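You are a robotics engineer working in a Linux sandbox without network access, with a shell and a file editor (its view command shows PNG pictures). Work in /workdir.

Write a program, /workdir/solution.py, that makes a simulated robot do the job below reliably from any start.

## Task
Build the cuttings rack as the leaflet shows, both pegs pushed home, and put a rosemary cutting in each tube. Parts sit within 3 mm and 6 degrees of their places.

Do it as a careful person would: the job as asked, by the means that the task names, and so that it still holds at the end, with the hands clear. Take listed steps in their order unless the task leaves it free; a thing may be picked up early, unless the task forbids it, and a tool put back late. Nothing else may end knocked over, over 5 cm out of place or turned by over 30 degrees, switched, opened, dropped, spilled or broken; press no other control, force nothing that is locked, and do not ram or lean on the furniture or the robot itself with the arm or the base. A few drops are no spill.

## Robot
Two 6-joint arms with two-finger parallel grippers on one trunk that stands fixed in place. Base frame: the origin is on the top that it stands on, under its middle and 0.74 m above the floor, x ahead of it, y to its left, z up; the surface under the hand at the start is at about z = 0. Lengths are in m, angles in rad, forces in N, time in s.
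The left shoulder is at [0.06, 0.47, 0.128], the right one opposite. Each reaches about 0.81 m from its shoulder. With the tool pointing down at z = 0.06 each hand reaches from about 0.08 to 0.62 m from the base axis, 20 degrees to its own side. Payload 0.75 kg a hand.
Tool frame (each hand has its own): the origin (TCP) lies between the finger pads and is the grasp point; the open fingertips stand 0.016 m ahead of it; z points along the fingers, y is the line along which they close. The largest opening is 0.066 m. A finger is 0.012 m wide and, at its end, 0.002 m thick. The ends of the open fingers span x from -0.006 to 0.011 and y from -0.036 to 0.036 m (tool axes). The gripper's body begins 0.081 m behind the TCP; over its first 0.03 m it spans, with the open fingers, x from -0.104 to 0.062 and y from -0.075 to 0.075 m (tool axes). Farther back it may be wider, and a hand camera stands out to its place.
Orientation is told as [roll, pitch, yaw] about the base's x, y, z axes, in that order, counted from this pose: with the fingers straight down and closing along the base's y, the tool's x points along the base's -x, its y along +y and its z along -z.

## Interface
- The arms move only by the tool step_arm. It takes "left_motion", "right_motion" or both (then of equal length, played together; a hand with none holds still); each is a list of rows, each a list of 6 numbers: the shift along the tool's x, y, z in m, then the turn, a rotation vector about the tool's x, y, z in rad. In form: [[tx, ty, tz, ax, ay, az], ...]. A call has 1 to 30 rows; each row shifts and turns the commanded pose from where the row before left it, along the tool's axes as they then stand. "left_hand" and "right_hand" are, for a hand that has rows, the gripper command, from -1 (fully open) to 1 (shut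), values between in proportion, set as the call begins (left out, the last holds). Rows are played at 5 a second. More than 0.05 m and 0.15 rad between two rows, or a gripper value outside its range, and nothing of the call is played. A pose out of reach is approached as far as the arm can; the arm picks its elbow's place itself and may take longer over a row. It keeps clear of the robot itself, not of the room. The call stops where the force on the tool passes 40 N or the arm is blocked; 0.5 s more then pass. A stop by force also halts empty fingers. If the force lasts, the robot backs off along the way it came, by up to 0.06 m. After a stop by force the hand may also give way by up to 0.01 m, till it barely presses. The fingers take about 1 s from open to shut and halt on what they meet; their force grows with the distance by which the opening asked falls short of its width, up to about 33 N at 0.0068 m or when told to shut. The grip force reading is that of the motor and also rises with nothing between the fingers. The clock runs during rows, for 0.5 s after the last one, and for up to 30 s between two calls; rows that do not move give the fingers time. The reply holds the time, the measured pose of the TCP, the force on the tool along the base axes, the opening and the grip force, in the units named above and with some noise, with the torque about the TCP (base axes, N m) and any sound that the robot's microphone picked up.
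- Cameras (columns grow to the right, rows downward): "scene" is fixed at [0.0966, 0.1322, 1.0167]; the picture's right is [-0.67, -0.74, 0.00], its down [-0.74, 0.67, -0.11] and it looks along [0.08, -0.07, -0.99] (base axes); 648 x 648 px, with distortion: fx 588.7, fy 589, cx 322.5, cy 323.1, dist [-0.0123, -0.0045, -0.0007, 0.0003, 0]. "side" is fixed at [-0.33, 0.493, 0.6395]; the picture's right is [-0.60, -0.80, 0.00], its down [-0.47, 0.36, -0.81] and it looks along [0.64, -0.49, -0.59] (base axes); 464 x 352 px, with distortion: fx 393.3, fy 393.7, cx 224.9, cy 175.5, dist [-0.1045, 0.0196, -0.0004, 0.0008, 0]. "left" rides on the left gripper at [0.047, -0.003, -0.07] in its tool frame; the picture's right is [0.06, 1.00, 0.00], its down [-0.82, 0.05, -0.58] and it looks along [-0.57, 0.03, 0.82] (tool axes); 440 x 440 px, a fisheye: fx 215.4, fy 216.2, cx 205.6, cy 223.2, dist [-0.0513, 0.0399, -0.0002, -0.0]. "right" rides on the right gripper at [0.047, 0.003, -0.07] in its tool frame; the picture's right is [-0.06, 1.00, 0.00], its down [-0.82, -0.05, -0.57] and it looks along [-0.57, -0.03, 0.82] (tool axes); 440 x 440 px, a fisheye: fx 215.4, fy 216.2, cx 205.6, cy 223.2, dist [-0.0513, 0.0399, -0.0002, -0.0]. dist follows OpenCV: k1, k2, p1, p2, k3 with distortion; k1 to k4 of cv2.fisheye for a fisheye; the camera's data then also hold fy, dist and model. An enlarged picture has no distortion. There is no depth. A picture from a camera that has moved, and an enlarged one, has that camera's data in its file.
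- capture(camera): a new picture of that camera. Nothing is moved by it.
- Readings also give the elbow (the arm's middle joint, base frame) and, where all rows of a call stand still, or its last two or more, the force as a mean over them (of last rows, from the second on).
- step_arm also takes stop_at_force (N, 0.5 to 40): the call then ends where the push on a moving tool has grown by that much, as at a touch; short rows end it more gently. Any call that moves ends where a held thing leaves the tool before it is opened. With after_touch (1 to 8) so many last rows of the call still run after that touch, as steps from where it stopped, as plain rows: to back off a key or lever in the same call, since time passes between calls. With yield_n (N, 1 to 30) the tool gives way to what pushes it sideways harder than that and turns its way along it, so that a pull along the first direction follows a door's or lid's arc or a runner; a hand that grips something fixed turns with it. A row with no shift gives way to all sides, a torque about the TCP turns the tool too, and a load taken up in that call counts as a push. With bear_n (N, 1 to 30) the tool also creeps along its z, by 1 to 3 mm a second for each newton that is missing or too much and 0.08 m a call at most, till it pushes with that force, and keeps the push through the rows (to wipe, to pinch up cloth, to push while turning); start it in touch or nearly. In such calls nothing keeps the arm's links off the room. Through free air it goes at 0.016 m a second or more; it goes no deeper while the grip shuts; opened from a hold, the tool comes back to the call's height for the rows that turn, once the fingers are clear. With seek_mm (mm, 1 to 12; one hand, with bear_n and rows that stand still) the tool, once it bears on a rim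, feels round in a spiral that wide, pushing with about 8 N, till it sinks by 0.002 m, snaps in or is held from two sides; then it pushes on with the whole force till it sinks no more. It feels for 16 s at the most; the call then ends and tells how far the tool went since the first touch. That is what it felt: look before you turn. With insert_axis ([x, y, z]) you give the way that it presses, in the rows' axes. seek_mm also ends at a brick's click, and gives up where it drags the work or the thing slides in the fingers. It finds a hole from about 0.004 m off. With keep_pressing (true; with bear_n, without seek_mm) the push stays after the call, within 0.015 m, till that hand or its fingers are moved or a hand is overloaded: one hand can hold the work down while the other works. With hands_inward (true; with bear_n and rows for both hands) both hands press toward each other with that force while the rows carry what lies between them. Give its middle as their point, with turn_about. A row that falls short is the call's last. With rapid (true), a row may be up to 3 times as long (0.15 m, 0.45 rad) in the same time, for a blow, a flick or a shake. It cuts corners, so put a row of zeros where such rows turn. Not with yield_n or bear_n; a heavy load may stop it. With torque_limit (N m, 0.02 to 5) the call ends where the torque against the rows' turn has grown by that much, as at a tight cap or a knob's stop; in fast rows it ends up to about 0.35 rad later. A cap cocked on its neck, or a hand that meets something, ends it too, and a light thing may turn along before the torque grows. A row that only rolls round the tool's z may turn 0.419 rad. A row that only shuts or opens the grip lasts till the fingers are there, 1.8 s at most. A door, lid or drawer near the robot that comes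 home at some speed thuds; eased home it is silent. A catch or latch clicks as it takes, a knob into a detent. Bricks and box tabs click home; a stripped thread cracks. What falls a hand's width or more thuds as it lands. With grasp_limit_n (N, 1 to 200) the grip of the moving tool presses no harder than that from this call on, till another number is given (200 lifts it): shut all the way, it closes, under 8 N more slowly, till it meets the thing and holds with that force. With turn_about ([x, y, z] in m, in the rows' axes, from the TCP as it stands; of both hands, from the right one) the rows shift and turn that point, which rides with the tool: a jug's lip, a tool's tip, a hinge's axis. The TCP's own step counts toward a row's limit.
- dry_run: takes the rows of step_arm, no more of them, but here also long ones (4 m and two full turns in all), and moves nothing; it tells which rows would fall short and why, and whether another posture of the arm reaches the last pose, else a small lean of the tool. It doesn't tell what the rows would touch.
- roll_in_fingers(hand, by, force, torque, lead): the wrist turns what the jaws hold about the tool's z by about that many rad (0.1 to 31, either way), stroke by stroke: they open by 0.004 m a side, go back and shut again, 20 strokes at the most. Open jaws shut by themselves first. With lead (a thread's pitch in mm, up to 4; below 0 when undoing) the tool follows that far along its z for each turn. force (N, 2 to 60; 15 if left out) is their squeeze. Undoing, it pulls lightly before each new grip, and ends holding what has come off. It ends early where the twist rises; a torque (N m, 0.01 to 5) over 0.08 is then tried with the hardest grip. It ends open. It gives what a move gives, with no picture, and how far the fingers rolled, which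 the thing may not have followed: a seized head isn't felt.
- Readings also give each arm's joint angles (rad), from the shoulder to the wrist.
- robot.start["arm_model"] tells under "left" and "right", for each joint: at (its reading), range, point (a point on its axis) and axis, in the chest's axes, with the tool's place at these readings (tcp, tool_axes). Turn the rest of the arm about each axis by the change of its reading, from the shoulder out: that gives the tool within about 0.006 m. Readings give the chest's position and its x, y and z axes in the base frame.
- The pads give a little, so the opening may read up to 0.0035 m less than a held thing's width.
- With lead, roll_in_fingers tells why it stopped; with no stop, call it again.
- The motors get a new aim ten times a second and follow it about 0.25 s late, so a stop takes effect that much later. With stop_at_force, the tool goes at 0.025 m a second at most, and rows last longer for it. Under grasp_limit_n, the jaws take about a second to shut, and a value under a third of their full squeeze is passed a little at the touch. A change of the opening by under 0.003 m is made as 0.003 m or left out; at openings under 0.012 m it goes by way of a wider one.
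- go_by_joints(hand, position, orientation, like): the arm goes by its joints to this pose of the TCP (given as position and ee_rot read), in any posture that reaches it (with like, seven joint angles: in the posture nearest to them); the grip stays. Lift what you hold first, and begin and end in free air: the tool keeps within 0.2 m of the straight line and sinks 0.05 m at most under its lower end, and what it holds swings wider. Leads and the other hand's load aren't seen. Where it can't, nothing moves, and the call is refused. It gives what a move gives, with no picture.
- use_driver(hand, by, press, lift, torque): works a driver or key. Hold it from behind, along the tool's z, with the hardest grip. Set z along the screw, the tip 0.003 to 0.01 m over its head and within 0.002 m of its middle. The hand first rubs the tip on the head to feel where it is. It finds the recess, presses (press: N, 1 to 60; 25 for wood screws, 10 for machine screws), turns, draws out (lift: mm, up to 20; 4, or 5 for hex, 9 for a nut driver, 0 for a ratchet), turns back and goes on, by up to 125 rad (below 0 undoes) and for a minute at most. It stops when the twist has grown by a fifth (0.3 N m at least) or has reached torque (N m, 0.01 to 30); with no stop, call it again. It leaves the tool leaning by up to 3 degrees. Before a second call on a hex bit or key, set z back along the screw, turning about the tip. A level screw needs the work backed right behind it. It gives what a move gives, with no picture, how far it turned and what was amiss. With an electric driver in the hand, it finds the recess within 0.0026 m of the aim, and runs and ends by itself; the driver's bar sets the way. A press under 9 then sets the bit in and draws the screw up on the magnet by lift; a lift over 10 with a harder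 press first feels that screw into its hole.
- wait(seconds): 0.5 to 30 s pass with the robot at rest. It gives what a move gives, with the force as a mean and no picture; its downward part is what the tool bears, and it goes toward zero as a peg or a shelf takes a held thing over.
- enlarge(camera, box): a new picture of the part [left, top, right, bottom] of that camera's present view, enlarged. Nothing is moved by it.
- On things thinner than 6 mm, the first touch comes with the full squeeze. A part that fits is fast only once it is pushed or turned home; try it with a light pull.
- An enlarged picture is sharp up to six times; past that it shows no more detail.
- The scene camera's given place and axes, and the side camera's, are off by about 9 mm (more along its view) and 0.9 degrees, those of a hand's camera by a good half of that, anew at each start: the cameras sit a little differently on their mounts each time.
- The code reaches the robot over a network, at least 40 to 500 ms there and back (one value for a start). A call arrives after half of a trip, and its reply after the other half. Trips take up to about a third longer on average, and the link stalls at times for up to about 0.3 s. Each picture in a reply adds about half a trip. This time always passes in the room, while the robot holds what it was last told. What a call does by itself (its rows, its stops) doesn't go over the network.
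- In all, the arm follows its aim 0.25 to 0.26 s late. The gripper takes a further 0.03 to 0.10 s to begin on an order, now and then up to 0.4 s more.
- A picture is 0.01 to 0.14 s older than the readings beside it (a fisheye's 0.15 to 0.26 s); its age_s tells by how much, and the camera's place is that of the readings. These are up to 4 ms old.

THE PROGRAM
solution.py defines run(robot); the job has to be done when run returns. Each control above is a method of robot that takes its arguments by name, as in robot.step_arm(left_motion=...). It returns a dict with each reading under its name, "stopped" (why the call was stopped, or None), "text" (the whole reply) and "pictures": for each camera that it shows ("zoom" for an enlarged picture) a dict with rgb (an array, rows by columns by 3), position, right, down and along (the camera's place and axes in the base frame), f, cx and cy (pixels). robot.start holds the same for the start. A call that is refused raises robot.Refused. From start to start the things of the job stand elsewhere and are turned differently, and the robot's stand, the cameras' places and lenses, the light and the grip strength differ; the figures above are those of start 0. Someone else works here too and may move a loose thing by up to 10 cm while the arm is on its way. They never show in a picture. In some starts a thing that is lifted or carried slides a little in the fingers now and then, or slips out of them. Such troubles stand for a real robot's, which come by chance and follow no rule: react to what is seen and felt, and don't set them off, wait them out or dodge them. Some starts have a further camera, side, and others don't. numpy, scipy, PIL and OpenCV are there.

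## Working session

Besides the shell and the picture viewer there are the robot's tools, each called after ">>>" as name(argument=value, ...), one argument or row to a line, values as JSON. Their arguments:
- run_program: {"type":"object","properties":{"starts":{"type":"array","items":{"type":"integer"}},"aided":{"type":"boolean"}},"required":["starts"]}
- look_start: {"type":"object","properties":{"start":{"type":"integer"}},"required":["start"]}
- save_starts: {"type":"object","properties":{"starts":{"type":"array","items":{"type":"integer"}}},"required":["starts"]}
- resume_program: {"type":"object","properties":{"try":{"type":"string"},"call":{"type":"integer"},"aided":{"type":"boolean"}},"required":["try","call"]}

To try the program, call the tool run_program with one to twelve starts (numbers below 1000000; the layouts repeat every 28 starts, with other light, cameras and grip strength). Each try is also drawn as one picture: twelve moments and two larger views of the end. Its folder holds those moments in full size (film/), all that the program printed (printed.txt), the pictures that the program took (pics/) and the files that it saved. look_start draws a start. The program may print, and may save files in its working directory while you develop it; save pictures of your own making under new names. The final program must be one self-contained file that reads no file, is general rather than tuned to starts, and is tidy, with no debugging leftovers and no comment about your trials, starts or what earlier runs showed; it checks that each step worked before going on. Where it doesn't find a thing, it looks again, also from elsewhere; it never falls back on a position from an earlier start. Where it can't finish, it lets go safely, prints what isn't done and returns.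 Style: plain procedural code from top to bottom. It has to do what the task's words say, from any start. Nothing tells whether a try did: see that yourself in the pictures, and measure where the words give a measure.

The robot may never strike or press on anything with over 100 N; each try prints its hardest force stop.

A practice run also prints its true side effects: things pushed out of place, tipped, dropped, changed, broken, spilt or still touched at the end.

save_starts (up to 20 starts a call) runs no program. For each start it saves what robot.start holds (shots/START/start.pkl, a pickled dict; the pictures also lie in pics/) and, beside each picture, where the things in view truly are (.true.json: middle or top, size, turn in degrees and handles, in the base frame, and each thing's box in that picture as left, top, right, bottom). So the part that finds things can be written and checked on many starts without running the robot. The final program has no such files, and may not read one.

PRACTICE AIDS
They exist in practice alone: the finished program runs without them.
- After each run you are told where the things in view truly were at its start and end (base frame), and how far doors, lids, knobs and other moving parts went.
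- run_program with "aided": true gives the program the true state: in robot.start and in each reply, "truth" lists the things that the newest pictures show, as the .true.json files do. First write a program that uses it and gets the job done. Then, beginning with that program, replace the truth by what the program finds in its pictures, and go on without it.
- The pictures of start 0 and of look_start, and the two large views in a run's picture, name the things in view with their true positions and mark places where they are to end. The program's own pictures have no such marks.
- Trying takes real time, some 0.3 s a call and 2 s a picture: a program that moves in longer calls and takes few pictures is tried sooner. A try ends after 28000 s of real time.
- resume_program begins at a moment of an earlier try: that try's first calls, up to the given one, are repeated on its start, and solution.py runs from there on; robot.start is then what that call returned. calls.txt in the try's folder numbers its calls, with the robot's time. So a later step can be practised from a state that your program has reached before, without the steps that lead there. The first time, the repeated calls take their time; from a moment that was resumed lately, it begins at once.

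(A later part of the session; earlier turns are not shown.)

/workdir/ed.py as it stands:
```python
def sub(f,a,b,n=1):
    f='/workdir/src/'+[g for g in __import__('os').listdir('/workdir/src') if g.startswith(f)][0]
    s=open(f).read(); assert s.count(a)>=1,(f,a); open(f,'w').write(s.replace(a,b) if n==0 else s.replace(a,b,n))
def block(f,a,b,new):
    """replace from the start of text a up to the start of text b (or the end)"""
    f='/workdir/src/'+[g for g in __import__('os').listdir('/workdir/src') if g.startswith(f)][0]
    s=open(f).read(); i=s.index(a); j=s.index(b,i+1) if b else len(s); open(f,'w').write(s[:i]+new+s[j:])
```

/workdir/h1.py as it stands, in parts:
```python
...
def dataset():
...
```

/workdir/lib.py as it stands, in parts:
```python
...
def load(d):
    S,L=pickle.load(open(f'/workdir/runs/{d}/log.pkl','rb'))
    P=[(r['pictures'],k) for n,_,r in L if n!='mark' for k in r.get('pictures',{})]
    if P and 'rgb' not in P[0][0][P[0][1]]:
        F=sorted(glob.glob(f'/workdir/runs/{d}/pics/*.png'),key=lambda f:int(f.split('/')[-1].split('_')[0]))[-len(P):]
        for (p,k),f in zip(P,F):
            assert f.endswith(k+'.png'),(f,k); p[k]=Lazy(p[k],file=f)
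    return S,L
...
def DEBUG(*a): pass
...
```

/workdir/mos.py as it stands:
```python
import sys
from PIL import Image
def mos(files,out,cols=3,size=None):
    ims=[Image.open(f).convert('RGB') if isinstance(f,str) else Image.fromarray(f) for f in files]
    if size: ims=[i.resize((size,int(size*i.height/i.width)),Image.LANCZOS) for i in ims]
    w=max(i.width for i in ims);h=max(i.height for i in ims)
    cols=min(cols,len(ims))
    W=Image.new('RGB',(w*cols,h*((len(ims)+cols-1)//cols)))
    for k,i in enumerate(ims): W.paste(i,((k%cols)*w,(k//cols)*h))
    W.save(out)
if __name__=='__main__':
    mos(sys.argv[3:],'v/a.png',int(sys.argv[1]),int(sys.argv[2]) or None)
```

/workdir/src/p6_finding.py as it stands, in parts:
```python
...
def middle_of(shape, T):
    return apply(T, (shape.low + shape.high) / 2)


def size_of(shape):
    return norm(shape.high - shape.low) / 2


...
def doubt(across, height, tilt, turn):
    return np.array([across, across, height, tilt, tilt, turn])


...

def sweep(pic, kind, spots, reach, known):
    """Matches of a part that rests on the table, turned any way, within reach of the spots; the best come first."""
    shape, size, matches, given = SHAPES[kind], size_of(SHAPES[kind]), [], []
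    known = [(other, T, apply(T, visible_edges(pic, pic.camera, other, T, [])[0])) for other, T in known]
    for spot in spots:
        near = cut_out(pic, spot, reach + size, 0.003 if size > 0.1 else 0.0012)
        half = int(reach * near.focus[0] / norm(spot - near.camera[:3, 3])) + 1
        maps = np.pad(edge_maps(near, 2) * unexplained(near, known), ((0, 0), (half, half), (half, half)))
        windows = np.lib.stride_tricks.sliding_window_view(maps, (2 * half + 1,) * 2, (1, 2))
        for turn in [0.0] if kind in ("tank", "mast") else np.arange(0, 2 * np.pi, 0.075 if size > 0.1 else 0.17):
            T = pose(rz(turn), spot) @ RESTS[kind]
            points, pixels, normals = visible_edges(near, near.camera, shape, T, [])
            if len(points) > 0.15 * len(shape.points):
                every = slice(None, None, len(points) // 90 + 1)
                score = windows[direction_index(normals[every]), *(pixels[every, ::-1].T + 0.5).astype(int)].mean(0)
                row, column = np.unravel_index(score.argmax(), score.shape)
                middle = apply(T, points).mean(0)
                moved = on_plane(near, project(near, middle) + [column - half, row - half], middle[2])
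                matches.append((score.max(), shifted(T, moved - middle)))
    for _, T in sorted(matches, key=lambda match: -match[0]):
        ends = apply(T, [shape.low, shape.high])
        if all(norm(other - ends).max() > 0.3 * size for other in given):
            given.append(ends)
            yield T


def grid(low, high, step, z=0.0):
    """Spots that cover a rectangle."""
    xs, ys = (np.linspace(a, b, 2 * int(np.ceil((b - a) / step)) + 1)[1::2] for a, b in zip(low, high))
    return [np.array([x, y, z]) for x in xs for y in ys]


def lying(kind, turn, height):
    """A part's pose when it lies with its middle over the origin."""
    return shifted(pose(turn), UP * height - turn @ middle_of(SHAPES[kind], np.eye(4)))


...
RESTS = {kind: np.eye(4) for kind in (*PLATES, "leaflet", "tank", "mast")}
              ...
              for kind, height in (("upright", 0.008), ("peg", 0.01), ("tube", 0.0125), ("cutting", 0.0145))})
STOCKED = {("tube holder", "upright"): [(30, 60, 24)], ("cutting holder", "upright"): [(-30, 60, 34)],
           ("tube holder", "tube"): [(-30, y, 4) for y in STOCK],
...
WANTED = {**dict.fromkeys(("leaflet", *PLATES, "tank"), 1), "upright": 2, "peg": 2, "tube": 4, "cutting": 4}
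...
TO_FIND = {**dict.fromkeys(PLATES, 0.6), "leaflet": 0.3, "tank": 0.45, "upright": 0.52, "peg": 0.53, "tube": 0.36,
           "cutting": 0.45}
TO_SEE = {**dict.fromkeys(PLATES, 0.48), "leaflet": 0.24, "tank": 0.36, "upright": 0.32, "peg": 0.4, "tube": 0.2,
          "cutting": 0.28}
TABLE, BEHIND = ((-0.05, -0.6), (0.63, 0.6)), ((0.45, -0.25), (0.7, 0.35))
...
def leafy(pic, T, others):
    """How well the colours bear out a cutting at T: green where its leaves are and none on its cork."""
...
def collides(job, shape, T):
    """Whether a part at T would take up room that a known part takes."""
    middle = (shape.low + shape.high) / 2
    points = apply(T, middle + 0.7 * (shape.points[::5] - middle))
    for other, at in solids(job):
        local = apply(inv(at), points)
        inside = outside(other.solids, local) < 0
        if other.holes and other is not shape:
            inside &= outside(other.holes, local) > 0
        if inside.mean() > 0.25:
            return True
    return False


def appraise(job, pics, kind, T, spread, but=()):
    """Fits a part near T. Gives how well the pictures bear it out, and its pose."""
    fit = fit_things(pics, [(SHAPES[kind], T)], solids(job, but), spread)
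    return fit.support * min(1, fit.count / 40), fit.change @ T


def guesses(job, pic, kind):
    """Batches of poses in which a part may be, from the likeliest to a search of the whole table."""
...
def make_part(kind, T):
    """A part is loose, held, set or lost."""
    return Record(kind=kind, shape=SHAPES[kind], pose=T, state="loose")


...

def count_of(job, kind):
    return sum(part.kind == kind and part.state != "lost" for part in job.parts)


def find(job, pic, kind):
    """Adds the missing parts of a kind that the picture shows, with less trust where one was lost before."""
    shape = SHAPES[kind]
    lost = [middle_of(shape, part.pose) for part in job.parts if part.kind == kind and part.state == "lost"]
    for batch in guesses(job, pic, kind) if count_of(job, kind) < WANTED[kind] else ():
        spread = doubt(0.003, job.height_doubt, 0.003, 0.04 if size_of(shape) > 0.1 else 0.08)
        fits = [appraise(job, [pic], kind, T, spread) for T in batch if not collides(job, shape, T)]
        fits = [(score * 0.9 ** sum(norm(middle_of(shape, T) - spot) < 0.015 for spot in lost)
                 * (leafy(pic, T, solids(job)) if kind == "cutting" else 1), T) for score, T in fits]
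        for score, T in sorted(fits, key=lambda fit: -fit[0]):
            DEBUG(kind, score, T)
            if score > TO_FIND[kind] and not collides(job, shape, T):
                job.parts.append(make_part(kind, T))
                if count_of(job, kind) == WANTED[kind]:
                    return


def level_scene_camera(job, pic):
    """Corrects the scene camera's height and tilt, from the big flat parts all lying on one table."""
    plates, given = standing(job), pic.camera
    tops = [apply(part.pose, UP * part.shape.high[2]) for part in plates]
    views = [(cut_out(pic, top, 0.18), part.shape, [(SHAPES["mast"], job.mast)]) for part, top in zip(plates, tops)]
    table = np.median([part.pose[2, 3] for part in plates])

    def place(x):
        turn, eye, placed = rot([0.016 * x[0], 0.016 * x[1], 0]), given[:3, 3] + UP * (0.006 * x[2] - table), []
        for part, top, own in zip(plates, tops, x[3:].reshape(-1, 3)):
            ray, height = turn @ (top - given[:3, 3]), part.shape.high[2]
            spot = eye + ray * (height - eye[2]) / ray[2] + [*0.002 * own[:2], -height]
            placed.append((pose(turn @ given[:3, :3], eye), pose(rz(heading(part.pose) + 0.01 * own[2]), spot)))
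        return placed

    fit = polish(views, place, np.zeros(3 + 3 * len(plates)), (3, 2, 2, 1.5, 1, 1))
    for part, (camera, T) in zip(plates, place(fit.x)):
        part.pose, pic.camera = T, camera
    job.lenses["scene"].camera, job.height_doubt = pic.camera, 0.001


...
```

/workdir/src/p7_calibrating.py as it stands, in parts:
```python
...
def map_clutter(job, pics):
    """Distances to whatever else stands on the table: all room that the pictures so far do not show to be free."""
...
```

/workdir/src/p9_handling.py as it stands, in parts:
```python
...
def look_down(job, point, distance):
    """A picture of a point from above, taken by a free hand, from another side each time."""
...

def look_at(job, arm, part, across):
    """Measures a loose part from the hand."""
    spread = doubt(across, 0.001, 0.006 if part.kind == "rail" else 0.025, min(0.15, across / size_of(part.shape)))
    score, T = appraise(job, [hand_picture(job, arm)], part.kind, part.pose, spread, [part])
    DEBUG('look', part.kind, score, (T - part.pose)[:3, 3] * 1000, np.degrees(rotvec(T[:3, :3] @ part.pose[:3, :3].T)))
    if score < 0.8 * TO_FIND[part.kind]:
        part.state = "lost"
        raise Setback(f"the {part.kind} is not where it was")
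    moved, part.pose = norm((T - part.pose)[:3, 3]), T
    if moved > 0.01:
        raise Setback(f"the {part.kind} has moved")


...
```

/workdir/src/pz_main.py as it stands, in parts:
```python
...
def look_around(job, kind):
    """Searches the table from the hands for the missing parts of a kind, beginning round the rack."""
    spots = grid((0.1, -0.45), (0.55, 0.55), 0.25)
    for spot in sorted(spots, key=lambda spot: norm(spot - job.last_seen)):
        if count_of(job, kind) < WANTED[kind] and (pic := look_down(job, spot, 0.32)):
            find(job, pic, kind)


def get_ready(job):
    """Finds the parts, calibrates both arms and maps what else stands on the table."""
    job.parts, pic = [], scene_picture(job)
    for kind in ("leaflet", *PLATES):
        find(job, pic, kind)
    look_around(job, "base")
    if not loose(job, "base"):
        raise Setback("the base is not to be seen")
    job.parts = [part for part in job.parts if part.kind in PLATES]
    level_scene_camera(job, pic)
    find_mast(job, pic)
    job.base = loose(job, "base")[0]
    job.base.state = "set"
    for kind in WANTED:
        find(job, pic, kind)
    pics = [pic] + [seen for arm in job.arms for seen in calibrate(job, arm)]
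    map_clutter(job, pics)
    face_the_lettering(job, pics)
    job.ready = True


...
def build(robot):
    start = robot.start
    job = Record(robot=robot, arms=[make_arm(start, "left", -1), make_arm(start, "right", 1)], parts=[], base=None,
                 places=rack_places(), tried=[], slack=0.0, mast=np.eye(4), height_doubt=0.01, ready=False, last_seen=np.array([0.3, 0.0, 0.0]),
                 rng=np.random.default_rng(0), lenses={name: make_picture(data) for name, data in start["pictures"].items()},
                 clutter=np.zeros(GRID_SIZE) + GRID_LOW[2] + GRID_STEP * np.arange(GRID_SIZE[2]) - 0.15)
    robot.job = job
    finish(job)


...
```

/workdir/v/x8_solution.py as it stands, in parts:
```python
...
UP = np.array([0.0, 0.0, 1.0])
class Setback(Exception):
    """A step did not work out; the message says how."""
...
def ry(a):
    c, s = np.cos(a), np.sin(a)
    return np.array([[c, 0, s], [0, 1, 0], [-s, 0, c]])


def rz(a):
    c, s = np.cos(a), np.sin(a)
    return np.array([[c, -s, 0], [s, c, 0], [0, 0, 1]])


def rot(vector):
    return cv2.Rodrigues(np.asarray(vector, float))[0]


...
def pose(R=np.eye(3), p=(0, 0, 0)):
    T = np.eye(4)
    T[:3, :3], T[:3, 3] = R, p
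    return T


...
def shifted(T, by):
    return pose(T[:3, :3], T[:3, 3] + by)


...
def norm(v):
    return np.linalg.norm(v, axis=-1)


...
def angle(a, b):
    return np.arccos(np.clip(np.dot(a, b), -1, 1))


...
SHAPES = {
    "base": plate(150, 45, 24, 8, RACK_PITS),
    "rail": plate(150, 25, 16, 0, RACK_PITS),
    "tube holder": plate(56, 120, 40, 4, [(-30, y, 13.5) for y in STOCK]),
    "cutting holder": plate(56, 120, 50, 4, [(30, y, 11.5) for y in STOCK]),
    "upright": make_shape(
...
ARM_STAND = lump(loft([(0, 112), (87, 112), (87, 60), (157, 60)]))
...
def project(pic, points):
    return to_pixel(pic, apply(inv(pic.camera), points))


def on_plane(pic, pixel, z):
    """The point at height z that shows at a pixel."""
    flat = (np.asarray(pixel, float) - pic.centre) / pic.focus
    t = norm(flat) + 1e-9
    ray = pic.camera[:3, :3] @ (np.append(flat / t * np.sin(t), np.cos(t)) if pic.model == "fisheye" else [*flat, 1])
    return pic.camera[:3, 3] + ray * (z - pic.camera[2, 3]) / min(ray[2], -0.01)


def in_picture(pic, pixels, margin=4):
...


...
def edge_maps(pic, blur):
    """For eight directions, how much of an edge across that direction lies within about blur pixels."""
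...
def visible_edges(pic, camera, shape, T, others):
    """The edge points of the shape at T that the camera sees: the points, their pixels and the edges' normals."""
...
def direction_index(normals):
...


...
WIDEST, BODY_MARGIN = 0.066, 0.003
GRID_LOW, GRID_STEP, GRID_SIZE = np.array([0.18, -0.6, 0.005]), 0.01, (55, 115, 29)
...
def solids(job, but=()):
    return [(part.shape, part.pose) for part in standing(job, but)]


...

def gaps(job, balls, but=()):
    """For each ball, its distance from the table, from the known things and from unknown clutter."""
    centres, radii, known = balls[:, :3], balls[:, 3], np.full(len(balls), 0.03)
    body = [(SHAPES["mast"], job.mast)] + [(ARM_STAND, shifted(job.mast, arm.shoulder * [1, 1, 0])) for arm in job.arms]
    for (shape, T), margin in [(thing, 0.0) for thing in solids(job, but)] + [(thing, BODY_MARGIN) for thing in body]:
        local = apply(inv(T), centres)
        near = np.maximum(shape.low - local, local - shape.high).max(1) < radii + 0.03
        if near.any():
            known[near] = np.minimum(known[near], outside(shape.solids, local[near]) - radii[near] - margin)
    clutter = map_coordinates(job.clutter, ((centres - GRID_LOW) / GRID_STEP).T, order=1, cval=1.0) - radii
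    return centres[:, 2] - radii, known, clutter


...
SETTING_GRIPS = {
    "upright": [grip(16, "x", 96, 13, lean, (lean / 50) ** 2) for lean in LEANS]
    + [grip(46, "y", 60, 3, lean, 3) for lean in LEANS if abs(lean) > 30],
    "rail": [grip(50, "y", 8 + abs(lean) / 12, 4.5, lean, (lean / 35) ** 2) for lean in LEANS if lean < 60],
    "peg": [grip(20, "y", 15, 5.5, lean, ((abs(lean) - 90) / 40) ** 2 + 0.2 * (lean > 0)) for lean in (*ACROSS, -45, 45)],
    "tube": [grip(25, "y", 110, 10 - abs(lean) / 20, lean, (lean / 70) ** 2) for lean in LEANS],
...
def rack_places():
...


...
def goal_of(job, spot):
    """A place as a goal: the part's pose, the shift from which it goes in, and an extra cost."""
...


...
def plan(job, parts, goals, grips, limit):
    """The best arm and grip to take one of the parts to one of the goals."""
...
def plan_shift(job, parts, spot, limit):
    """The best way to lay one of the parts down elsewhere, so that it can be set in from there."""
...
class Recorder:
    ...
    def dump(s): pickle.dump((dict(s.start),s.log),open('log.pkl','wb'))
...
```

```bash
cd /workdir; python - <<'E'
from ed import *
sub('p4','''def gaps(job, balls, but=()):''','''def robot_body(job):
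    return [(SHAPES["mast"], job.mast)] + [(ARM_STAND, shifted(job.mast, arm.shoulder * [1, 1, 0])) for arm in job.arms]


def gaps(job, balls, but=()):''')
sub('p4','''    body = [(SHAPES["mast"], job.mast)] + [(ARM_STAND, shifted(job.mast, arm.shoulder * [1, 1, 0])) for arm in job.arms]
    for (shape, T), margin in [(thing, 0.0) for thing in solids(job, but)] + [(thing, BODY_MARGIN) for thing in body]:
''','''    for shape, T, margin in [(*thing, 0.0) for thing in solids(job, but)] + [(*thing, BODY_MARGIN) for thing in robot_body(job)]:
''')
sub('p6','''    """Whether a part at T would take up room that a known part takes."""''','''    """Whether a part at T would take up room that a known part or the robot takes."""''')
sub('p6','''    for other, at in solids(job):
        local''','''    for other, at in solids(job) + robot_body(job):
        local''')
sub('p6','''def sweep(pic, kind, spots, reach, known):
    """Matches of a part that rests on the table, turned any way, within reach of the spots; the best come first."""''','''def sweep(pic, kind, spots, reach, known, rest=None):
    """Matches of a part that rests on the table, turned any way, within reach of the spots; the best come first."""''')
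sub('p6','T = pose(rz(turn), spot) @ RESTS[kind]','T = pose(rz(turn), spot) @ (RESTS[kind] if rest is None else rest)')
sub('pz','''                 clutter=np.zeros''','''                 votes=np.zeros(np.prod(GRID_SIZE)), clutter=np.zeros''')
E
cat > h3.py <<'E'
from h1 import *
D=dataset()
def job_of(s):
    job=Record(robot=None,slack=0.0,tried=[],mast=s.mast,arms=[Record(**{'stops':[],**a}) for a in s.state['arms']],places=rack_places(),height_doubt=0.001,clutter=s.clutter,rng=np.random.default_rng(0),last_seen=s.at[:3,3],
        parts=[Record(kind=k,shape=SHAPES[k],state=st,pose=T) for k,st,T in s.state['parts']])
    job.base=[p for p in job.parts if p.kind=='base'][0]
    return job
if __name__=='__main__':
  for k,s in enumerate(D):
    t=s.truth; job=job_of(s)
    print(k,s.d[9:],s.kind,t and (np.round(np.array(t['centre'])*1000),t['tilt'],t['yaw']),len(s.pics),{kk:(count_of(job,kk),sum(p.kind==kk and p.state=='lost' for p in job.parts)) for kk in [s.kind]})
E
python h3.py; cat dev/x8.py
```

```text
0 38 upright (array([175., -99.,  21.]), 105, 173.0) 3 {'upright': (1, 1)}
1 38 peg (array([232., 172.,  40.]), 90, -27.0) 3 {'peg': (1, 1)}
2 38 cutting (array([ 169., -154.,   16.]), 105, 45.0) 3 {'cutting': (3, 1)}
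3 38 tube (array([267., -73.,  71.]), 0, -162.0) 3 {'tube': (3, 1)}
4 38 upright (array([336., 186.,  51.]), 34, -90.0) 3 {'upright': (0, 2)}
5 38 tube (array([287.,  82.,  71.]), 0, -113.0) 3 {'tube': (2, 2)}
6 38 cutting (array([  39., -218.,   14.]), 90, -127.0) 3 {'cutting': (2, 2)}
7 38 tube (array([352.,  28.,  13.]), 90, 3.0) 3 {'tube': (1, 3)}
8 38 tube (array([243., 171.,  26.]), 76, -102.0) 3 {'tube': (0, 4)}
9 38 peg (array([ 260., -204.,   60.]), 0, -18.0) 3 {'peg': (0, 2)}
10 38 rail (array([412.,   8.,   8.]), 0, -87.0) 3 {'rail': (0, 1)}
11 45 tube (array([425., 250.,  79.]), 0, -107.0) 3 {'tube': (3, 1)}
12 45 cutting (array([265., -44.,  14.]), 90, 40.0) 3 {'cutting': (3, 1)}
13 45 tube (array([226., 375.,  67.]), 0, -90.0) 3 {'tube': (2, 2)}
14 45 cutting (array([  17., -159.,   14.]), 90, 69.0) 3 {'cutting': (2, 2)}
15 45 upright (array([437., -71.,  23.]), 90, 82.0) 3 {'upright': (1, 1)}
16 45 peg (array([291., 248.,  39.]), 161, -12.0) 3 {'peg': (1, 1)}
17 45 upright (array([216., 264.,  23.]), 90, -89.0) 3 {'upright': (0, 2)}
18 45 tube (array([280., 184.,  71.]), 0, -108.0) 3 {'tube': (1, 3)}
19 45 tube (array([301.,  82.,  71.]), 0, -129.0) 3 {'tube': (0, 4)}
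20 45 peg (array([ 249., -115.,   60.]), 0, -91.0) 3 {'peg': (0, 2)}
21 45 rail (array([411., 111.,   8.]), 0, -88.0) 3 {'rail': (0, 1)}
22 47 peg (array([319., -95.,  60.]), 180, 144.0) 3 {'peg': (1, 1)}
23 47 cutting (array([191., 167.,  14.]), 90, -175.0) 3 {'cutting': (3, 1)}
24 47 tube (array([226., 375.,  67.]), 0, -90.0) 3 {'tube': (3, 1)}
25 47 upright (array([352., 164.,  18.]), 80, -14.0) 3 {'upright': (1, 1)}
26 47 cutting (array([ 120., -297.,   14.]), 90, 143.0) 3 {'cutting': (2, 2)}
27 47 tube (array([333., 449.,  35.]), 111, 161.0) 3 {'tube': (2, 2)}
28 47 upright (array([ 444., -143.,   57.]), 97, 180.0) 3 {'upright': (0, 2)}
29 47 tube (array([189.,  20.,  28.]), 105, -99.0) 3 {'tube': (1, 3)}
30 47 tube (array([292., 135.,  87.]), 0, -120.0) 3 {'tube': (0, 4)}
31 47 rail (array([401.,  98.,   8.]), 0, 76.0) 3 {'rail': (0, 1)}
32 50 tube (array([493., 472.,  33.]), 110, -95.0) 3 {'tube': (3, 1)}
33 50 tube (array([145., 217.,  71.]), 0, -167.0) 3 {'tube': (2, 2)}
34 50 tube (array([286., 476.,  67.]), 0, -91.0) 3 {'tube': (1, 3)}
35 50 peg (array([241.,  81.,  10.]), 180, 109.0) 3 {'peg': (1, 1)}
36 50 cutting (array([591., -80.,  14.]), 90, -27.0) 3 {'cutting': (2, 2)}
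37 50 tube (array([130., 361.,  13.]), 90, -56.0) 3 {'tube': (0, 4)}
38 50 peg (array([298., 314.,  10.]), 0, -85.0) 3 {'peg': (0, 2)}
39 51 upright (array([184.,  47.,   8.]), 90, 5.0) 3 {'upright': (1, 1)}
40 51 tube (array([234., 258.,  87.]), 0, -148.0) 3 {'tube': (3, 1)}
41 51 tube (array([139., 175.,  71.]), 0, -156.0) 3 {'tube': (2, 2)}
42 51 tube (array([226., 475.,  67.]), 0, -90.0) 3 {'tube': (1, 3)}
43 51 cutting (array([181., 104.,  17.]), 107, 75.0) 3 {'cutting': (3, 1)}
44 51 cutting (array([136., 142.,  38.]), 90, -61.0) 3 {'cutting': (2, 2)}
45 51 upright (array([293., -33.,  58.]), 90, 94.0) 3 {'upright': (0, 2)}
46 51 tube (array([225., 475.,  67.]), 0, -91.0) 3 {'tube': (0, 4)}
47 51 rail (array([336., 201.,   8.]), 0, -89.0) 3 {'rail': (0, 1)}
48 55 peg (array([190., 268.,  10.]), 0, -74.0) 3 {'peg': (1, 1)}
49 55 upright (array([ 350., -193.,   58.]), 90, 92.0) 3 {'upright': (1, 1)}
50 55 cutting (array([145.,  97.,  14.]), 90, -66.0) 3 {'cutting': (3, 1)}
51 55 upright (array([252., 223.,  80.]), 0, -90.0) 3 {'upright': (0, 2)}
52 55 tube (array([268.,  33.,  70.]), 19, -135.0) 3 {'tube': (3, 1)}
53 55 peg (array([ 278., -100.,   60.]), 0, -26.0) 3 {'peg': (0, 2)}
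54 55 cutting (array([ 208., -242.,   14.]), 90, 22.0) 3 {'cutting': (2, 2)}
55 55 tube (array([342., 319.,  52.]), 90, -2.0) 3 {'tube': (2, 2)}
56 55 tube (array([181., 199.,  35.]), 112, -95.0) 3 {'tube': (1, 3)}
57 55 tube (array([256.,  74.,  71.]), 0, -120.0) 3 {'tube': (0, 4)}
58 55 rail (array([255., 117., 117.]), 35, -89.0) 3 {'rail': (0, 1)}
def work(job):
    rng=np.random.default_rng(int(abs(job.robot.start['left_position'][1])*1e4)); built=rng.random()<0.5
    NAMES={'base':'slate base','rail':'oak rail','upright':'oak upright','peg':'walnut peg','tube':'clear tube','cutting':'corked cutting'}
    if built:
        while (spot:=next_place(job)).kind!='peg': advance(job,spot)
    order=[s for s in job.places if s.part is None and s.kind!='rail']
    order=[order[k] for k in rng.permutation(len(order)) if order[k].kind!='cutting' or k%2]+([] if built else [job.places[2]])
    for spot in order:
        try:
            parts=loose(job,spot.kind)
            if not parts: continue
            direct=plan(job,parts,[goal_of(job,spot)],SETTING_GRIPS,30.0)
            if not direct.arm: continue
            pick_up(job,direct); arm=direct.arm; u=rng.uniform(-0.5,1.3)
            if u>0.1:
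                q=joints_for(arm,direct.put.pose@pose(p=UP*(spot.depth+HOVER))@inv(arm.in_tool))
                path=timed(arm,[arm.q]+route(job,arm,q),1.0); drive(job,arm,list(path[1:max(2,int(u*len(path)))]))
            at=held_pose(arm); set_fingers(job,arm,arm.opening+0.012); arm.held.state='lost'; arm.held=None
            job.robot.wait(seconds=2.0); slide(job,arm,backed(tool_pose(arm),0.03))
            for a in job.arms: park(job,a)
            tr=job.robot.capture(camera='scene').get('truth') or []
            old=getattr(job,'oldtruth',None) or job.robot.start['truth']; job.oldtruth=tr
            c=[t for t in tr if t['name']==NAMES[spot.kind]]
            c=max(c,key=lambda t:min([norm(np.array(t['centre'])-o['centre']) for o in old if o['name']==t['name']]+[1]),default=None)
            DEBUG('DROP',spot.kind,u,at,c); DEBUG('press','drop',spot.kind,at,c)
            scene_picture(job)
            for _ in range(3):
                if c: look_down(job,np.array(c['centre'])+rng.normal(size=3)*[0.01,0.01,0],0.26); DEBUG('press','view')
        except Setback as e:
            DEBUG('setback',e)
            for a in job.arms:
                get_clear(job,a)
                if a.held: set_fingers(job,a,WIDEST); a.held.state='lost'; a.held=None
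```

```bash
cd /workdir; cat > h4.py <<'E'
from h3 import *
def news(pic, before):
    light = [np.log(cv2.GaussianBlur(seen.rgb.astype(np.float32), (0, 0), 1.5) + 8) for seen in (pic, before)]
    change = np.abs(light[0] - light[1] - np.median(light[0] - light[1], (0, 1))).max(2)
    mask = cv2.GaussianBlur(cv2.dilate(np.float32(change > 0.2), np.ones((9, 9))), (0, 0), 3)[..., None]
    rgb = mask * pic.rgb + (1 - mask) * cv2.GaussianBlur(pic.rgb, (0, 0), 8)
    return Record(**{**vars(pic), "rgb": rgb.astype(np.uint8), "cache": {}})
def rests_of(kind):
    R=[RESTS[kind]]
    if kind=='upright': R+=[lying(kind, ry(np.pi/2)@rz(np.pi/2), 0.023)]
    if kind in('upright','tube'): R+=[np.eye(4)]
    return R
if __name__=='__main__':
  for k,s in enumerate(D):
    if k%2!=int(sys.argv[1]) or k in(13,24,42): continue
    t=s.truth; job=job_of(s); c=np.array(t['centre']); pic=news(s.scene,s.prev); t0=time.time(); out=[]
    spots=grid(s.at[:2,3]-0.2,s.at[:2,3]+0.2,0.14); spots=[p for p in spots if in_picture(pic,project(pic,p))]
    for rest in rests_of(s.kind):
        M=list(islice(sweep(pic,s.kind,spots,0.07,solids(job),rest),5))
        e=[norm(on_plane(pic,project(pic,middle_of(SHAPES[s.kind],T)),c[2])-c)*1000 for T in M]
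        out.append(np.round(e).astype(int).tolist())
    print(k,s.kind,t['tilt'],round(c[2]*1000),round(norm(c[:2]-s.at[:2,3])*1000),out,round(time.time()-t0))
E
(python h4.py 0 > /tmp/a.txt & python h4.py 1 > /tmp/b.txt; wait); sort -n /tmp/a.txt /tmp/b.txt
```

```text
0 upright 105 21 96 [[13, 12, 25, 14, 15], [22, 31, 22, 31, 32], [43, 47, 41, 39, 55]] 2
1 peg 90 40 62 [[11, 15, 288, 13, 23]] 0
2 cutting 105 16 28 [[7, 15, 19, 19, 10]] 1
3 tube 0 71 17 [[65, 85, 70, 63, 179], [14, 15, 15, 15, 15]] 1
4 upright 34 51 6 [[83, 74, 43, 67, 78], [82, 189, 81, 52, 33], [50, 63, 35, 60, 35]] 2
5 tube 0 71 14 [[72, 70, 74, 74, 67], [15, 15, 15, 15, 15]] 1
6 cutting 90 14 49 [[10, 10, 16, 12, 8]] 1
7 tube 90 13 74 [[18, 15, 113, 118, 17], [90, 89, 89, 91, 91]] 1
8 tube 76 26 46 [[16, 15, 27, 25, 27], [21, 21, 21, 24, 21]] 1
9 peg 0 60 23 [[15, 35, 15, 12, 18]] 0
10 rail 0 8 21 [[18, 18, 83, 19, 118]] 2
11 tube 0 79 10 [[83, 29, 29, 31, 20], [10, 10, 10, 10, 9]] 1
12 cutting 90 14 98 [[10, 12, 14, 28, 44]] 1
14 cutting 90 14 42 [[10, 7, 13, 11, 18]] 1
15 upright 90 23 132 [[40, 43, 20, 24, 26], [12, 16, 24, 22, 91], [4, 12, 86, 86, 26]] 2
16 peg 161 39 72 [[12, 30, 16, 14, 46]] 0
17 upright 90 23 68 [[13, 16, 29, 23, 18], [11, 11, 26, 3, 10], [40, 23, 59, 58, 58]] 2
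18 tube 0 71 12 [[86, 86, 115, 107, 114], [10, 10, 10, 10, 9]] 1
19 tube 0 71 7 [[187, 205, 186, 164, 201], [9, 9, 9, 9, 9]] 1
20 peg 0 60 32 [[11, 17, 13, 131, 10]] 0
21 rail 0 8 11 [[11, 8, 56, 56, 54]] 2
22 peg 180 60 61 [[2, 46, 2, 7, 35]] 0
23 cutting 90 14 42 [[3, 2, 8, 10, 31]] 1
25 upright 80 18 125 [[4, 2, 20, 58, 48], [3, 4, 41, 15, 47], [39, 39, 142, 142, 52]] 2
26 cutting 90 14 106 [[5, 2, 8, 6, 5]] 1
27 tube 111 35 83 [[12, 10, 5, 16, 25], [71, 70, 70, 71, 70]] 1
28 upright 97 57 74 [[3, 111, 35, 3, 36], [39, 47, 28, 42, 53], [58, 56, 91, 61, 69]] 2
29 tube 105 28 88 [[3, 5, 9, 4, 12], [41, 94, 41, 41, 41]] 1
30 tube 0 87 4 [[22, 48, 51, 47, 24], [5, 5, 5, 5, 5]] 1
31 rail 0 8 5 [[6, 6, 45, 48, 99]] 2
32 tube 110 33 96 [[7, 6, 12, 33, 22], [114, 114, 114, 157, 114]] 1
33 tube 0 71 1 [[142, 136, 32, 31, 69], [5, 5, 5, 5, 5]] 1
34 tube 0 67 1 [[185, 265, 265, 158, 206], [205, 206, 206, 205, 257]] 1
35 peg 180 10 101 [[4, 5, 55, 102, 101]] 0
36 cutting 90 14 22 [[3, 7, 7, 12, 4]] 1
37 tube 90 13 163 [[3, 3, 12, 15, 9], [34, 34, 34, 34, 34]] 1
38 peg 0 10 119 [[2, 5, 23, 334, 323]] 0
39 upright 90 8 69 [[14, 12, 14, 63, 38], [13, 12, 14, 16, 16], [45, 14, 17, 44, 14]] 2
40 tube 0 87 14 [[20, 20, 50, 56, 60], [14, 12, 14, 12, 195]] 1
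41 tube 0 71 14 [[26, 37, 54, 182, 28], [11, 11, 11, 11, 11]] 1
43 cutting 107 17 64 [[15, 17, 10, 52, 33]] 1
44 cutting 90 38 45 [[13, 68, 66, 63, 17]] 1
45 upright 90 58 99 [[13, 15, 44, 12, 57], [56, 54, 11, 22, 23], [79, 106, 108, 78, 112]] 2
46 tube 0 67 13 [[224, 201, 193, 199, 183], [224, 223, 222, 222, 191]] 1
47 rail 0 8 28 [[16, 13, 99, 96, 111]] 2
48 peg 0 10 51 [[5, 262, 262, 267, 245]] 0
49 upright 90 58 87 [[2, 19, 2, 7, 4], [7, 19, 20, 37, 29], [87, 81, 91, 86, 84]] 2
50 cutting 90 14 52 [[5, 9, 8, 31, 11]] 1
51 upright 0 80 2 [[258, 259, 30, 278, 33], [260, 249, 259, 17, 29], [5, 5, 252, 251, 10]] 2
52 tube 19 70 19 [[233, 252, 233, 254, 62], [17, 16, 17, 17, 17]] 1
53 peg 0 60 40 [[3, 9, 52, 7, 13]] 0
54 cutting 90 14 51 [[2, 41, 4, 13, 30]] 1
55 tube 90 52 58 [[7, 9, 17, 6, 5], [22, 22, 22, 22, 230]] 1
56 tube 112 35 76 [[7, 78, 5, 80, 66], [43, 43, 27, 43, 43]] 1
57 tube 0 71 4 [[46, 262, 263, 85, 82], [3, 3, 3, 3, 3]] 1
58 rail 35 117 19 [[0, 6, 44, 187, 93]] 2
```

```bash
cd /workdir; cat > h5.py <<'E'
from h4 import *
def likeness(pic, shape, T):
    _, pixels, normals = visible_edges(pic, pic.camera, shape, T, [])
    return edge_maps(pic, 3)[direction_index(normals), *(pixels[:, ::-1].T + 0.5).astype(int)].sum() / (len(pixels) + 20)
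def locate(job, pics, kind, matches, eye):
    shape, starts = SHAPES[kind], []
    for T in matches * 400:
        middle = middle_of(shape, T)
        tip = rot(job.rng.normal(size=3) * [0.45, 0.45, 0.1] * job.rng.random())
        lift = (eye - middle) / (eye - middle)[2] * job.rng.uniform(0, 0.07)
        starts.append(pose(tip, middle + lift) @ pose(p=-middle) @ T)
    starts.sort(key=lambda T: -sum(likeness(pic, shape, T) for pic in pics))
    fits = [appraise(job, pics, kind, T, doubt(0.003, 0.003, 0.12, 0.1)) for T in starts[:8]]
    return max(fits, key=lambda fit: fit[0])
if __name__=='__main__':
  R={}
  for k,s in enumerate(D):
    if k%2!=int(sys.argv[1]) or k in(13,24,42): continue
    t=s.truth; job=job_of(s); c=np.array(t['centre']); pic=news(s.scene,s.prev); t0=time.time(); out=[]
    spots=grid(s.at[:2,3]-0.2,s.at[:2,3]+0.2,0.14); spots=[p for p in spots if in_picture(pic,project(pic,p))]
    for rest in rests_of(s.kind):
        M=list(islice(sweep(pic,s.kind,spots,0.07,solids(job),rest),2))
        out.append(locate(job,s.pics,s.kind,M,pic.camera[:3,3]))
    sc,T=max(out,key=lambda o:o[0]); R[k]=(sc,T)
    print(k,s.kind,t['tilt'],round(c[2]*1000),np.round([o[0] for o in out],2),((middle_of(SHAPES[s.kind],T)-c)*1000).round(),round(np.degrees(angle(T[:3,2],UP))),round(time.time()-t0),flush=True)
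  pickle.dump(R,open(f'/tmp/r{sys.argv[1]}.pkl','wb'))
E
export OMP_NUM_THREADS=1 OPENBLAS_NUM_THREADS=1; (python h5.py 0 > /tmp/a.txt & python h5.py 1 > /tmp/b.txt; wait); sort -n /tmp/a.txt /tmp/b.txt
```

```text
0 upright 105 21 [0.6  0.29 0.25] [ 5. 12. -1.] 105 18
1 peg 90 40 [0.37] [-19. -10.  -1.] 104 4
2 cutting 105 16 [0.53] [ 6. 12. -0.] 103 6
3 tube 0 71 [0.51 0.56] [ 3. 14.  0.] 1 8
4 upright 34 51 [0.26 0.33 0.31] [-85.  24.  -3.] 72 17
5 tube 0 71 [0.41 0.64] [-0. 15.  1.] 0 8
6 cutting 90 14 [0.58] [9. 7. 1.] 91 6
7 tube 90 13 [0.7  0.41] [ 1. 17. -1.] 90 8
8 tube 76 26 [0.7  0.34] [-8. 14. -3.] 102 9
9 peg 0 60 [0.71] [ 8. 14.  0.] 91 4
10 rail 0 8 [0.65] [ 0. 19. -0.] 0 11
11 tube 0 79 [0.4  0.58] [-10.  -1.  -0.] 0 8
12 cutting 90 14 [0.51] [-10.  -1.  -1.] 91 6
14 cutting 90 14 [0.64] [-9. -1.  0.] 89 5
15 upright 90 23 [0.3  0.53 0.32] [-10.  -2.   0.] 90 18
16 peg 161 39 [0.66] [-10.  -2.  -0.] 107 4
17 upright 90 23 [0.38 0.56 0.28] [-10.  -1.  -0.] 90 18
18 tube 0 71 [0.46 0.55] [-10.  -1.   0.] 0 8
19 tube 0 71 [0.45 0.49] [-11.  -2.  -2.] 0 8
20 peg 0 60 [0.75] [-10.  -1.   0.] 90 4
21 rail 0 8 [0.76] [-10.  -1.   0.] 1 11
22 peg 180 60 [0.72] [ 4.  3. -1.] 89 4
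23 cutting 90 14 [0.59] [ 3.  2. -1.] 90 6
25 upright 80 18 [0.65 0.35 0.27] [ 3.  3. -1.] 80 18
26 cutting 90 14 [0.57] [ 5.  2. -0.] 91 5
27 tube 111 35 [0.48 0.35] [ 4.  1. -1.] 109 8
28 upright 97 57 [0.7  0.37 0.3 ] [3. 3. 0.] 97 17
29 tube 105 28 [0.39 0.33] [3. 3. 0.] 105 8
30 tube 0 87 [0.38 0.52] [ 3.  2. -2.] 0 8
31 rail 0 8 [0.73] [4. 3. 0.] 1 11
32 tube 110 33 [0.53 0.33] [-3. -1. -0.] 109 8
33 tube 0 71 [0.26 0.51] [-3.  1.  0.] 1 8
34 tube 0 67 [0.34 0.31] [-219. -149.    3.] 83 7
35 peg 180 10 [0.71] [-3. -0.  0.] 90 4
36 cutting 90 14 [0.61] [-3. -1. -1.] 90 6
37 tube 90 13 [0.44 0.3 ] [-2. -1. -1.] 91 8
38 peg 0 10 [0.67] [-3. -0.  1.] 90 4
39 upright 90 8 [0.68 0.44 0.32] [13.  4. -0.] 89 19
40 tube 0 87 [0.55 0.6 ] [13.  4. -0.] 0 8
41 tube 0 71 [0.34 0.54] [12.  4. -0.] 0 8
43 cutting 107 17 [0.62] [13.  4. -1.] 106 5
44 cutting 90 38 [0.65] [12.  4. -1.] 90 5
45 upright 90 58 [0.73 0.46 0.35] [13.  5. -0.] 90 17
46 tube 0 67 [0.19 0.25] [-128.  143.   59.] 56 7
47 rail 0 8 [0.82] [12.  6. -0.] 1 11
48 peg 0 10 [0.69] [-5. -2. -1.] 90 4
49 upright 90 58 [0.62 0.38 0.38] [ 0. -1.  0.] 90 19
50 cutting 90 14 [0.59] [-3. -3. -0.] 90 6
51 upright 0 80 [0.29 0.32 0.71] [-5. -1.  0.] 0 18
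52 tube 19 70 [0.43 0.42] [-234.   -9.   14.] 89 8
53 peg 0 60 [0.72] [-1. -1.  0.] 90 4
54 cutting 90 14 [0.55] [ 1. -2. -0.] 90 5
55 tube 90 52 [0.53 0.34] [-5.  0. -1.] 92 8
56 tube 112 35 [0.45 0.3 ] [-6. -1. -4.] 112 8
57 tube 0 71 [0.38 0.54] [-2. -1. -0.] 1 8
58 rail 35 117 [0.5] [ 34.  11. -86.] 82 11
```

```bash
cd /workdir; python - <<'E'
from ed import *
sub('p6','''def level_scene_camera(''','''def what_is_new(pic, before):
    """The picture with all that has not changed since an earlier one blurred away."""
    now, then = (np.log(cv2.GaussianBlur(seen.rgb.astype(np.float32), (0, 0), 1.5) + 8) for seen in (pic, before))
    changed = np.abs(now - then - np.median(now - then, (0, 1))).max(2) > 0.2
    mask = cv2.GaussianBlur(cv2.dilate(np.float32(changed), np.ones((9, 9))), (0, 0), 3)[..., None]
    rgb = mask * pic.rgb + (1 - mask) * cv2.GaussianBlur(pic.rgb, (0, 0), 8)
    return Record(**{**vars(pic), "rgb": rgb.astype(np.uint8), "cache": {}})


def likeness(pic, shape, T):
    """A quick score of how well a picture shows a shape at T."""
    _, pixels, normals = visible_edges(pic, pic.camera, shape, T, [])
    return edge_maps(pic, 3)[direction_index(normals), *(pixels[:, ::-1].T + 0.5).astype(int)].sum() / (len(pixels) + 20)


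def locate(job, pics, kind, matches, eye):
    """Fits a part that looks like one of the matches from the eye, but may lean or lie higher. Gives score and pose."""
    shape, starts = SHAPES[kind], []
    for T in matches * (1200 // len(matches)):
        middle, tip = middle_of(shape, T), rot(job.rng.normal(size=3) * [0.45, 0.45, 0.1] * job.rng.random())
        lift = (eye - middle) / (eye - middle)[2] * job.rng.uniform(0, 0.07)
        starts.append(pose(tip, middle + lift) @ pose(p=-middle) @ T)
    starts.sort(key=lambda T: -sum(likeness(pic, shape, T) for pic in pics))
    fits = [appraise(job, pics, kind, T, doubt(0.003, 0.003, 0.12, 0.1)) for T in starts[:12]]
    return max([(score * trust(job, kind, T), T) for score, T in fits], key=lambda fit: fit[0])


def level_scene_camera(''')
block('p6','def find(job','def what_is_new','''def trust(job, kind, T):
    """None in a part that takes up another's room, and less wherever one was lost before."""
    shape = SHAPES[kind]
    lost = [middle_of(shape, part.pose) for part in job.parts if part.kind == kind and part.state == "lost"]
    return 0.0 if collides(job, shape, T) else 0.9 ** sum(norm(middle_of(shape, T) - spot) < 0.015 for spot in lost)


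def find(job, pic, kind):
    """Adds the missing parts of a kind that the picture shows."""
    shape = SHAPES[kind]
    for batch in guesses(job, pic, kind) if missing(job, kind) else ():
        spread = doubt(0.003, job.height_doubt, 0.003, 0.04 if size_of(shape) > 0.1 else 0.08)
        fits = [appraise(job, [pic], kind, T, spread) for T in batch if not collides(job, shape, T)]
        fits = [(score * (leafy(pic, T, solids(job)) if kind == "cutting" else 1), T) for score, T in fits]
        for score, T in sorted(fits, key=lambda fit: -fit[0] * trust(job, kind, fit[1])):
            DEBUG(kind, score, T)
            if score * trust(job, kind, T) > TO_FIND[kind]:
                job.parts.append(make_part(kind, T))
                if not missing(job, kind):
                    return


''')
block('p6','def count_of','def trust','''def missing(job, kind):
    return sum(part.kind == kind and part.state != "lost" for part in job.parts) < WANTED[kind]


''')
sub('pz','if count_of(job, kind) < WANTED[kind] and','if missing(job, kind) and')
sub('p6','''STOCKED = {''','''OTHER_RESTS = {"upright": [lying("upright", ry(np.pi / 2) @ rz(np.pi / 2), 0.023), np.eye(4)], "tube": [np.eye(4)]}
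STOCKED = {''')
sub('pz','''def get_ready(job):''','''def track_down(job, pic, kind):
    """Looks from the hands at what is new in a scene picture, for a missing part that has fallen any way."""
    new, shape, fits = what_is_new(pic, job.first_scene), SHAPES[kind], []
    spots = [spot for spot in grid(*TABLE, 0.14) if in_picture(pic, project(pic, spot))]
    sweeps = [sweep(new, kind, spots, 0.07, solids(job), rest) for rest in [RESTS[kind], *OTHER_RESTS.get(kind, [])]]
    matches = [T for alike in islice(zip(*sweeps), 3) for T in alike]
    while matches and all(score < TO_FIND[kind] + 0.1 for score, _ in fits):
        spot = middle_of(shape, matches[0])
        near = [T for T in matches if norm(middle_of(shape, T) - spot) < 0.06]
        matches = [T for T in matches if norm(middle_of(shape, T) - spot) >= 0.06]
        if pics := looks_down(job, spot, 0.26, 3):
            fits.append(locate(job, pics, kind, near, pic.camera[:3, 3]))
            DEBUG('locate', kind, *fits[-1])
    score, T = max(fits, key=lambda fit: fit[0], default=(0.0, None))
    if score > TO_FIND[kind] - 0.03:
        job.parts.append(make_part(kind, T))


def get_ready(job):''')
sub('p9','''def look_at(job, arm, part, across):''','''def looks_down(job, point, distance, count):
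    return [pic for _ in range(count) if (pic := look_down(job, point, distance))]


def look_over(job, part):
    """Looks at a loose part and at the room round it from two more sides."""
    pics = looks_down(job, middle_of(part.shape, part.pose), 0.25, 2)
    map_clutter(job, pics)
    if pics and appraise(job, pics, part.kind, part.pose, doubt(0.004, 0.001, 0.02, 0.1), [part])[0] < TO_SEE[part.kind]:
        part.state = "lost"
        raise Setback(f"the {part.kind} is not where it seemed to be")


def look_at(job, arm, part, across):''')
E
grep -n count_of src/*.py lib.py
cat > h6.py <<'E'
from h3 import *
R={}
for f in '01': R.update(pickle.load(open(f'/tmp/r{f}.pkl','rb')))
pickle.dump(R,open('located.pkl','wb'))
for k,(sc,T) in sorted(R.items()):
    s=D[k]
    if k%2!=int(sys.argv[1]) or k in (1,4,34,46,52,58): continue
    job=job_of(s); t0=time.time()
    job.parts=[p for p in job.parts if p.kind!=s.kind]
    for sp in job.places:
        for p in job.parts:
            if p.state=='set' and p.kind==sp.kind and norm((job.base.pose@sp.pose-p.pose)[:3,3])<0.02: sp.part=p
    part=make_part(s.kind,T); job.parts.append(part)
    spot=[sp for sp in job.places if sp.kind==s.kind][1]
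    for job.slack in (0,0.002,0.004):
        direct = plan(job, [part], [goal_of(job, spot)], SETTING_GRIPS, 30.0)
        shift = plan_shift(job, [part], spot, direct.cost - 2) if direct.cost > 3.5 else Record(arm=None)
        if direct.arm or shift.arm: break
    print(k,s.kind,(middle_of(part.shape,T)*1000).round(),T[:3,2].round(2),job.slack,'direct',direct.arm and round(direct.cost,1),direct.arm and (direct.hold.width,round(np.degrees(angle(direct.hold.in_tool[:3, 2], -UP)))),'shift',shift.arm and round(shift.cost,1),round(time.time()-t0),flush=True)
E
export OMP_NUM_THREADS=1 OPENBLAS_NUM_THREADS=1; (python h6.py 0 > /tmp/a.txt & sleep 1; python h6.py 1 > /tmp/b.txt; wait); sort -n /tmp/a.txt /tmp/b.txt
```

```text
0 upright [180. -87.  20.] [-0.97  0.04 -0.25] 0.004 direct None None shift None 1
2 cutting [ 175. -142.   16.] [-0.47  0.86 -0.22] 0 direct 0.4 (0.029, 75) shift None 0
3 tube [270. -59.  71.] [-0.    0.01  1.  ] 0 direct 0.2 (0.025, 30) shift None 0
5 tube [287.  97.  72.] [-0.01 -0.    1.  ] 0 direct 0.0 (0.025, 15) shift None 0
6 cutting [  48. -211.   15.] [-0.82  0.58 -0.01] 0 direct 0.7 (0.029, 75) shift None 0
7 tube [353.  45.  12.] [ 0.08 -1.   -0.01] 0 direct 1.8 (0.025, 60) shift None 1
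8 tube [235. 185.  23.] [ 0.97  0.09 -0.21] 0 direct None None shift 6.6 2
9 peg [ 268. -190.   60.] [-0.28 -0.96 -0.02] 0 direct 1.1 (0.02, 90) shift None 0
11 tube [415. 249.  79.] [-0. -0.  1.] 0 direct 0.0 (0.025, 0) shift None 0
15 upright [427. -73.  23.] [ 0.99 -0.14  0.  ] 0.004 direct None None shift None 1
17 upright [206. 263.  23.] [-1.   -0.03 -0.  ] 0 direct 1.9 (0.016, 45) shift None 0
19 tube [290.  80.  69.] [0. 0. 1.] 0 direct 0.0 (0.025, 0) shift None 0Traceback (most recent call last):
  File "/workdir/h6.py", line 14, in <module>
    spot=[sp for sp in job.places if sp.kind==s.kind][1]
         ~~~~~~~~~~~~~~~~~~~~~~~~~~~~~~~~~~~~~~~~~~~~^^^
IndexError: list index out of range
Traceback (most recent call last):
  File "/workdir/h6.py", line 14, in <module>
    spot=[sp for sp in job.places if sp.kind==s.kind][1]
         ~~~~~~~~~~~~~~~~~~~~~~~~~~~~~~~~~~~~~~~~~~~~^^^
IndexError: list index out of range
```

```bash
cd /workdir; sed -i 's/if sp.kind==s.kind\]\[1\]/if sp.kind==s.kind][:2][-1]/' h6.py; export OMP_NUM_THREADS=1 OPENBLAS_NUM_THREADS=1; (python h6.py 0 > /tmp/a.txt & sleep 1; python h6.py 1 > /tmp/b.txt; wait); sort -n /tmp/a.txt /tmp/b.txt | grep -v "cutting\|\[-\?0\.0\?[0-9]\? \+-\?0\.0\?[0-9]\? \+1\. *\]"
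```

```text
0 upright [180. -87.  20.] [-0.97  0.04 -0.25] 0.004 direct None None shift None 1
7 tube [353.  45.  12.] [ 0.08 -1.   -0.01] 0 direct 1.8 (0.025, 60) shift None 1
8 tube [235. 185.  23.] [ 0.97  0.09 -0.21] 0 direct None None shift 6.6 3
9 peg [ 268. -190.   60.] [-0.28 -0.96 -0.02] 0 direct 1.1 (0.02, 90) shift None 0
10 rail [412.  27.   8.] [ 0.01 -0.    1.  ] 0 direct 0.4 (0.05, 15) shift None 0
15 upright [427. -73.  23.] [ 0.99 -0.14  0.  ] 0.004 direct None None shift None 1
16 peg [281. 246.  39.] [ 0.24  0.93 -0.3 ] 0 direct None None shift 1.6 1
17 upright [206. 263.  23.] [-1.   -0.03 -0.  ] 0 direct 1.9 (0.016, 45) shift None 0
20 peg [ 239. -116.   60.] [-1.    0.02 -0.  ] 0 direct 1.1 (0.02, 90) shift None 0
22 peg [323. -92.  59.] [-0.59 -0.81  0.01] 0 direct None None shift 2.8 1
25 upright [355. 167.  17.] [ 0.85 -0.51  0.17] 0.004 direct None None shift None 0
27 tube [337. 450.  34.] [-0.03  0.95 -0.32] 0 direct 15.9 (0.025, 75) shift None 2
28 upright [ 447. -140.   57.] [ 0.9   0.41 -0.12] 0.004 direct None None shift None 0
29 tube [192.  23.  28.] [-0.93  0.24 -0.26] 0 direct 4.3 (0.025, 75) shift None 2
31 rail [405. 101.   8.] [ 0.01 -0.01  1.  ] 0 direct 0.0 (0.05, 0) shift None 0
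32 tube [490. 471.  33.] [ 0.95  0.01 -0.32] 0 direct None None shift 1.0 4
33 tube [142. 218.  71.] [ 0.01 -0.    1.  ] 0 direct 0.0 (0.025, 0) shift None 0
35 peg [238.  81.  10.] [-0.94 -0.33 -0.  ] 0 direct 0.5 (0.02, 105) shift None 0
37 tube [128. 360.  12.] [-0.83 -0.56 -0.02] 0.004 direct 7.1 (0.025, 45) shift None 18
38 peg [295. 314.  11.] [-1.   -0.08 -0.01] 0 direct 0.9 (0.02, 105) shift None 0
39 upright [197.  51.   8.] [1.   0.09 0.01] 0.002 direct None None shift 6.9 2
45 upright [306. -28.  58.] [-0.96 -0.28  0.01] 0 direct None None shift 6.5 1
48 peg [185. 266.   9.] [-0.96 -0.28 -0.  ] 0 direct 0.4 (0.02, 75) shift None 0
49 upright [ 350. -194.   58.] [-0.52 -0.85  0.01] 0.004 direct None None shift None 1
53 peg [ 277. -101.   60.] [-0.43 -0.9  -0.  ] 0 direct 0.7 (0.02, 90) shift None 0
55 tube [337. 319.  51.] [ 0.03  1.   -0.03] 0 direct 3.9 (0.025, 75) shift None 2
56 tube [175. 198.  31.] [-0.91  0.17 -0.37] 0 direct 1.5 (0.025, 75) shift None 0
```

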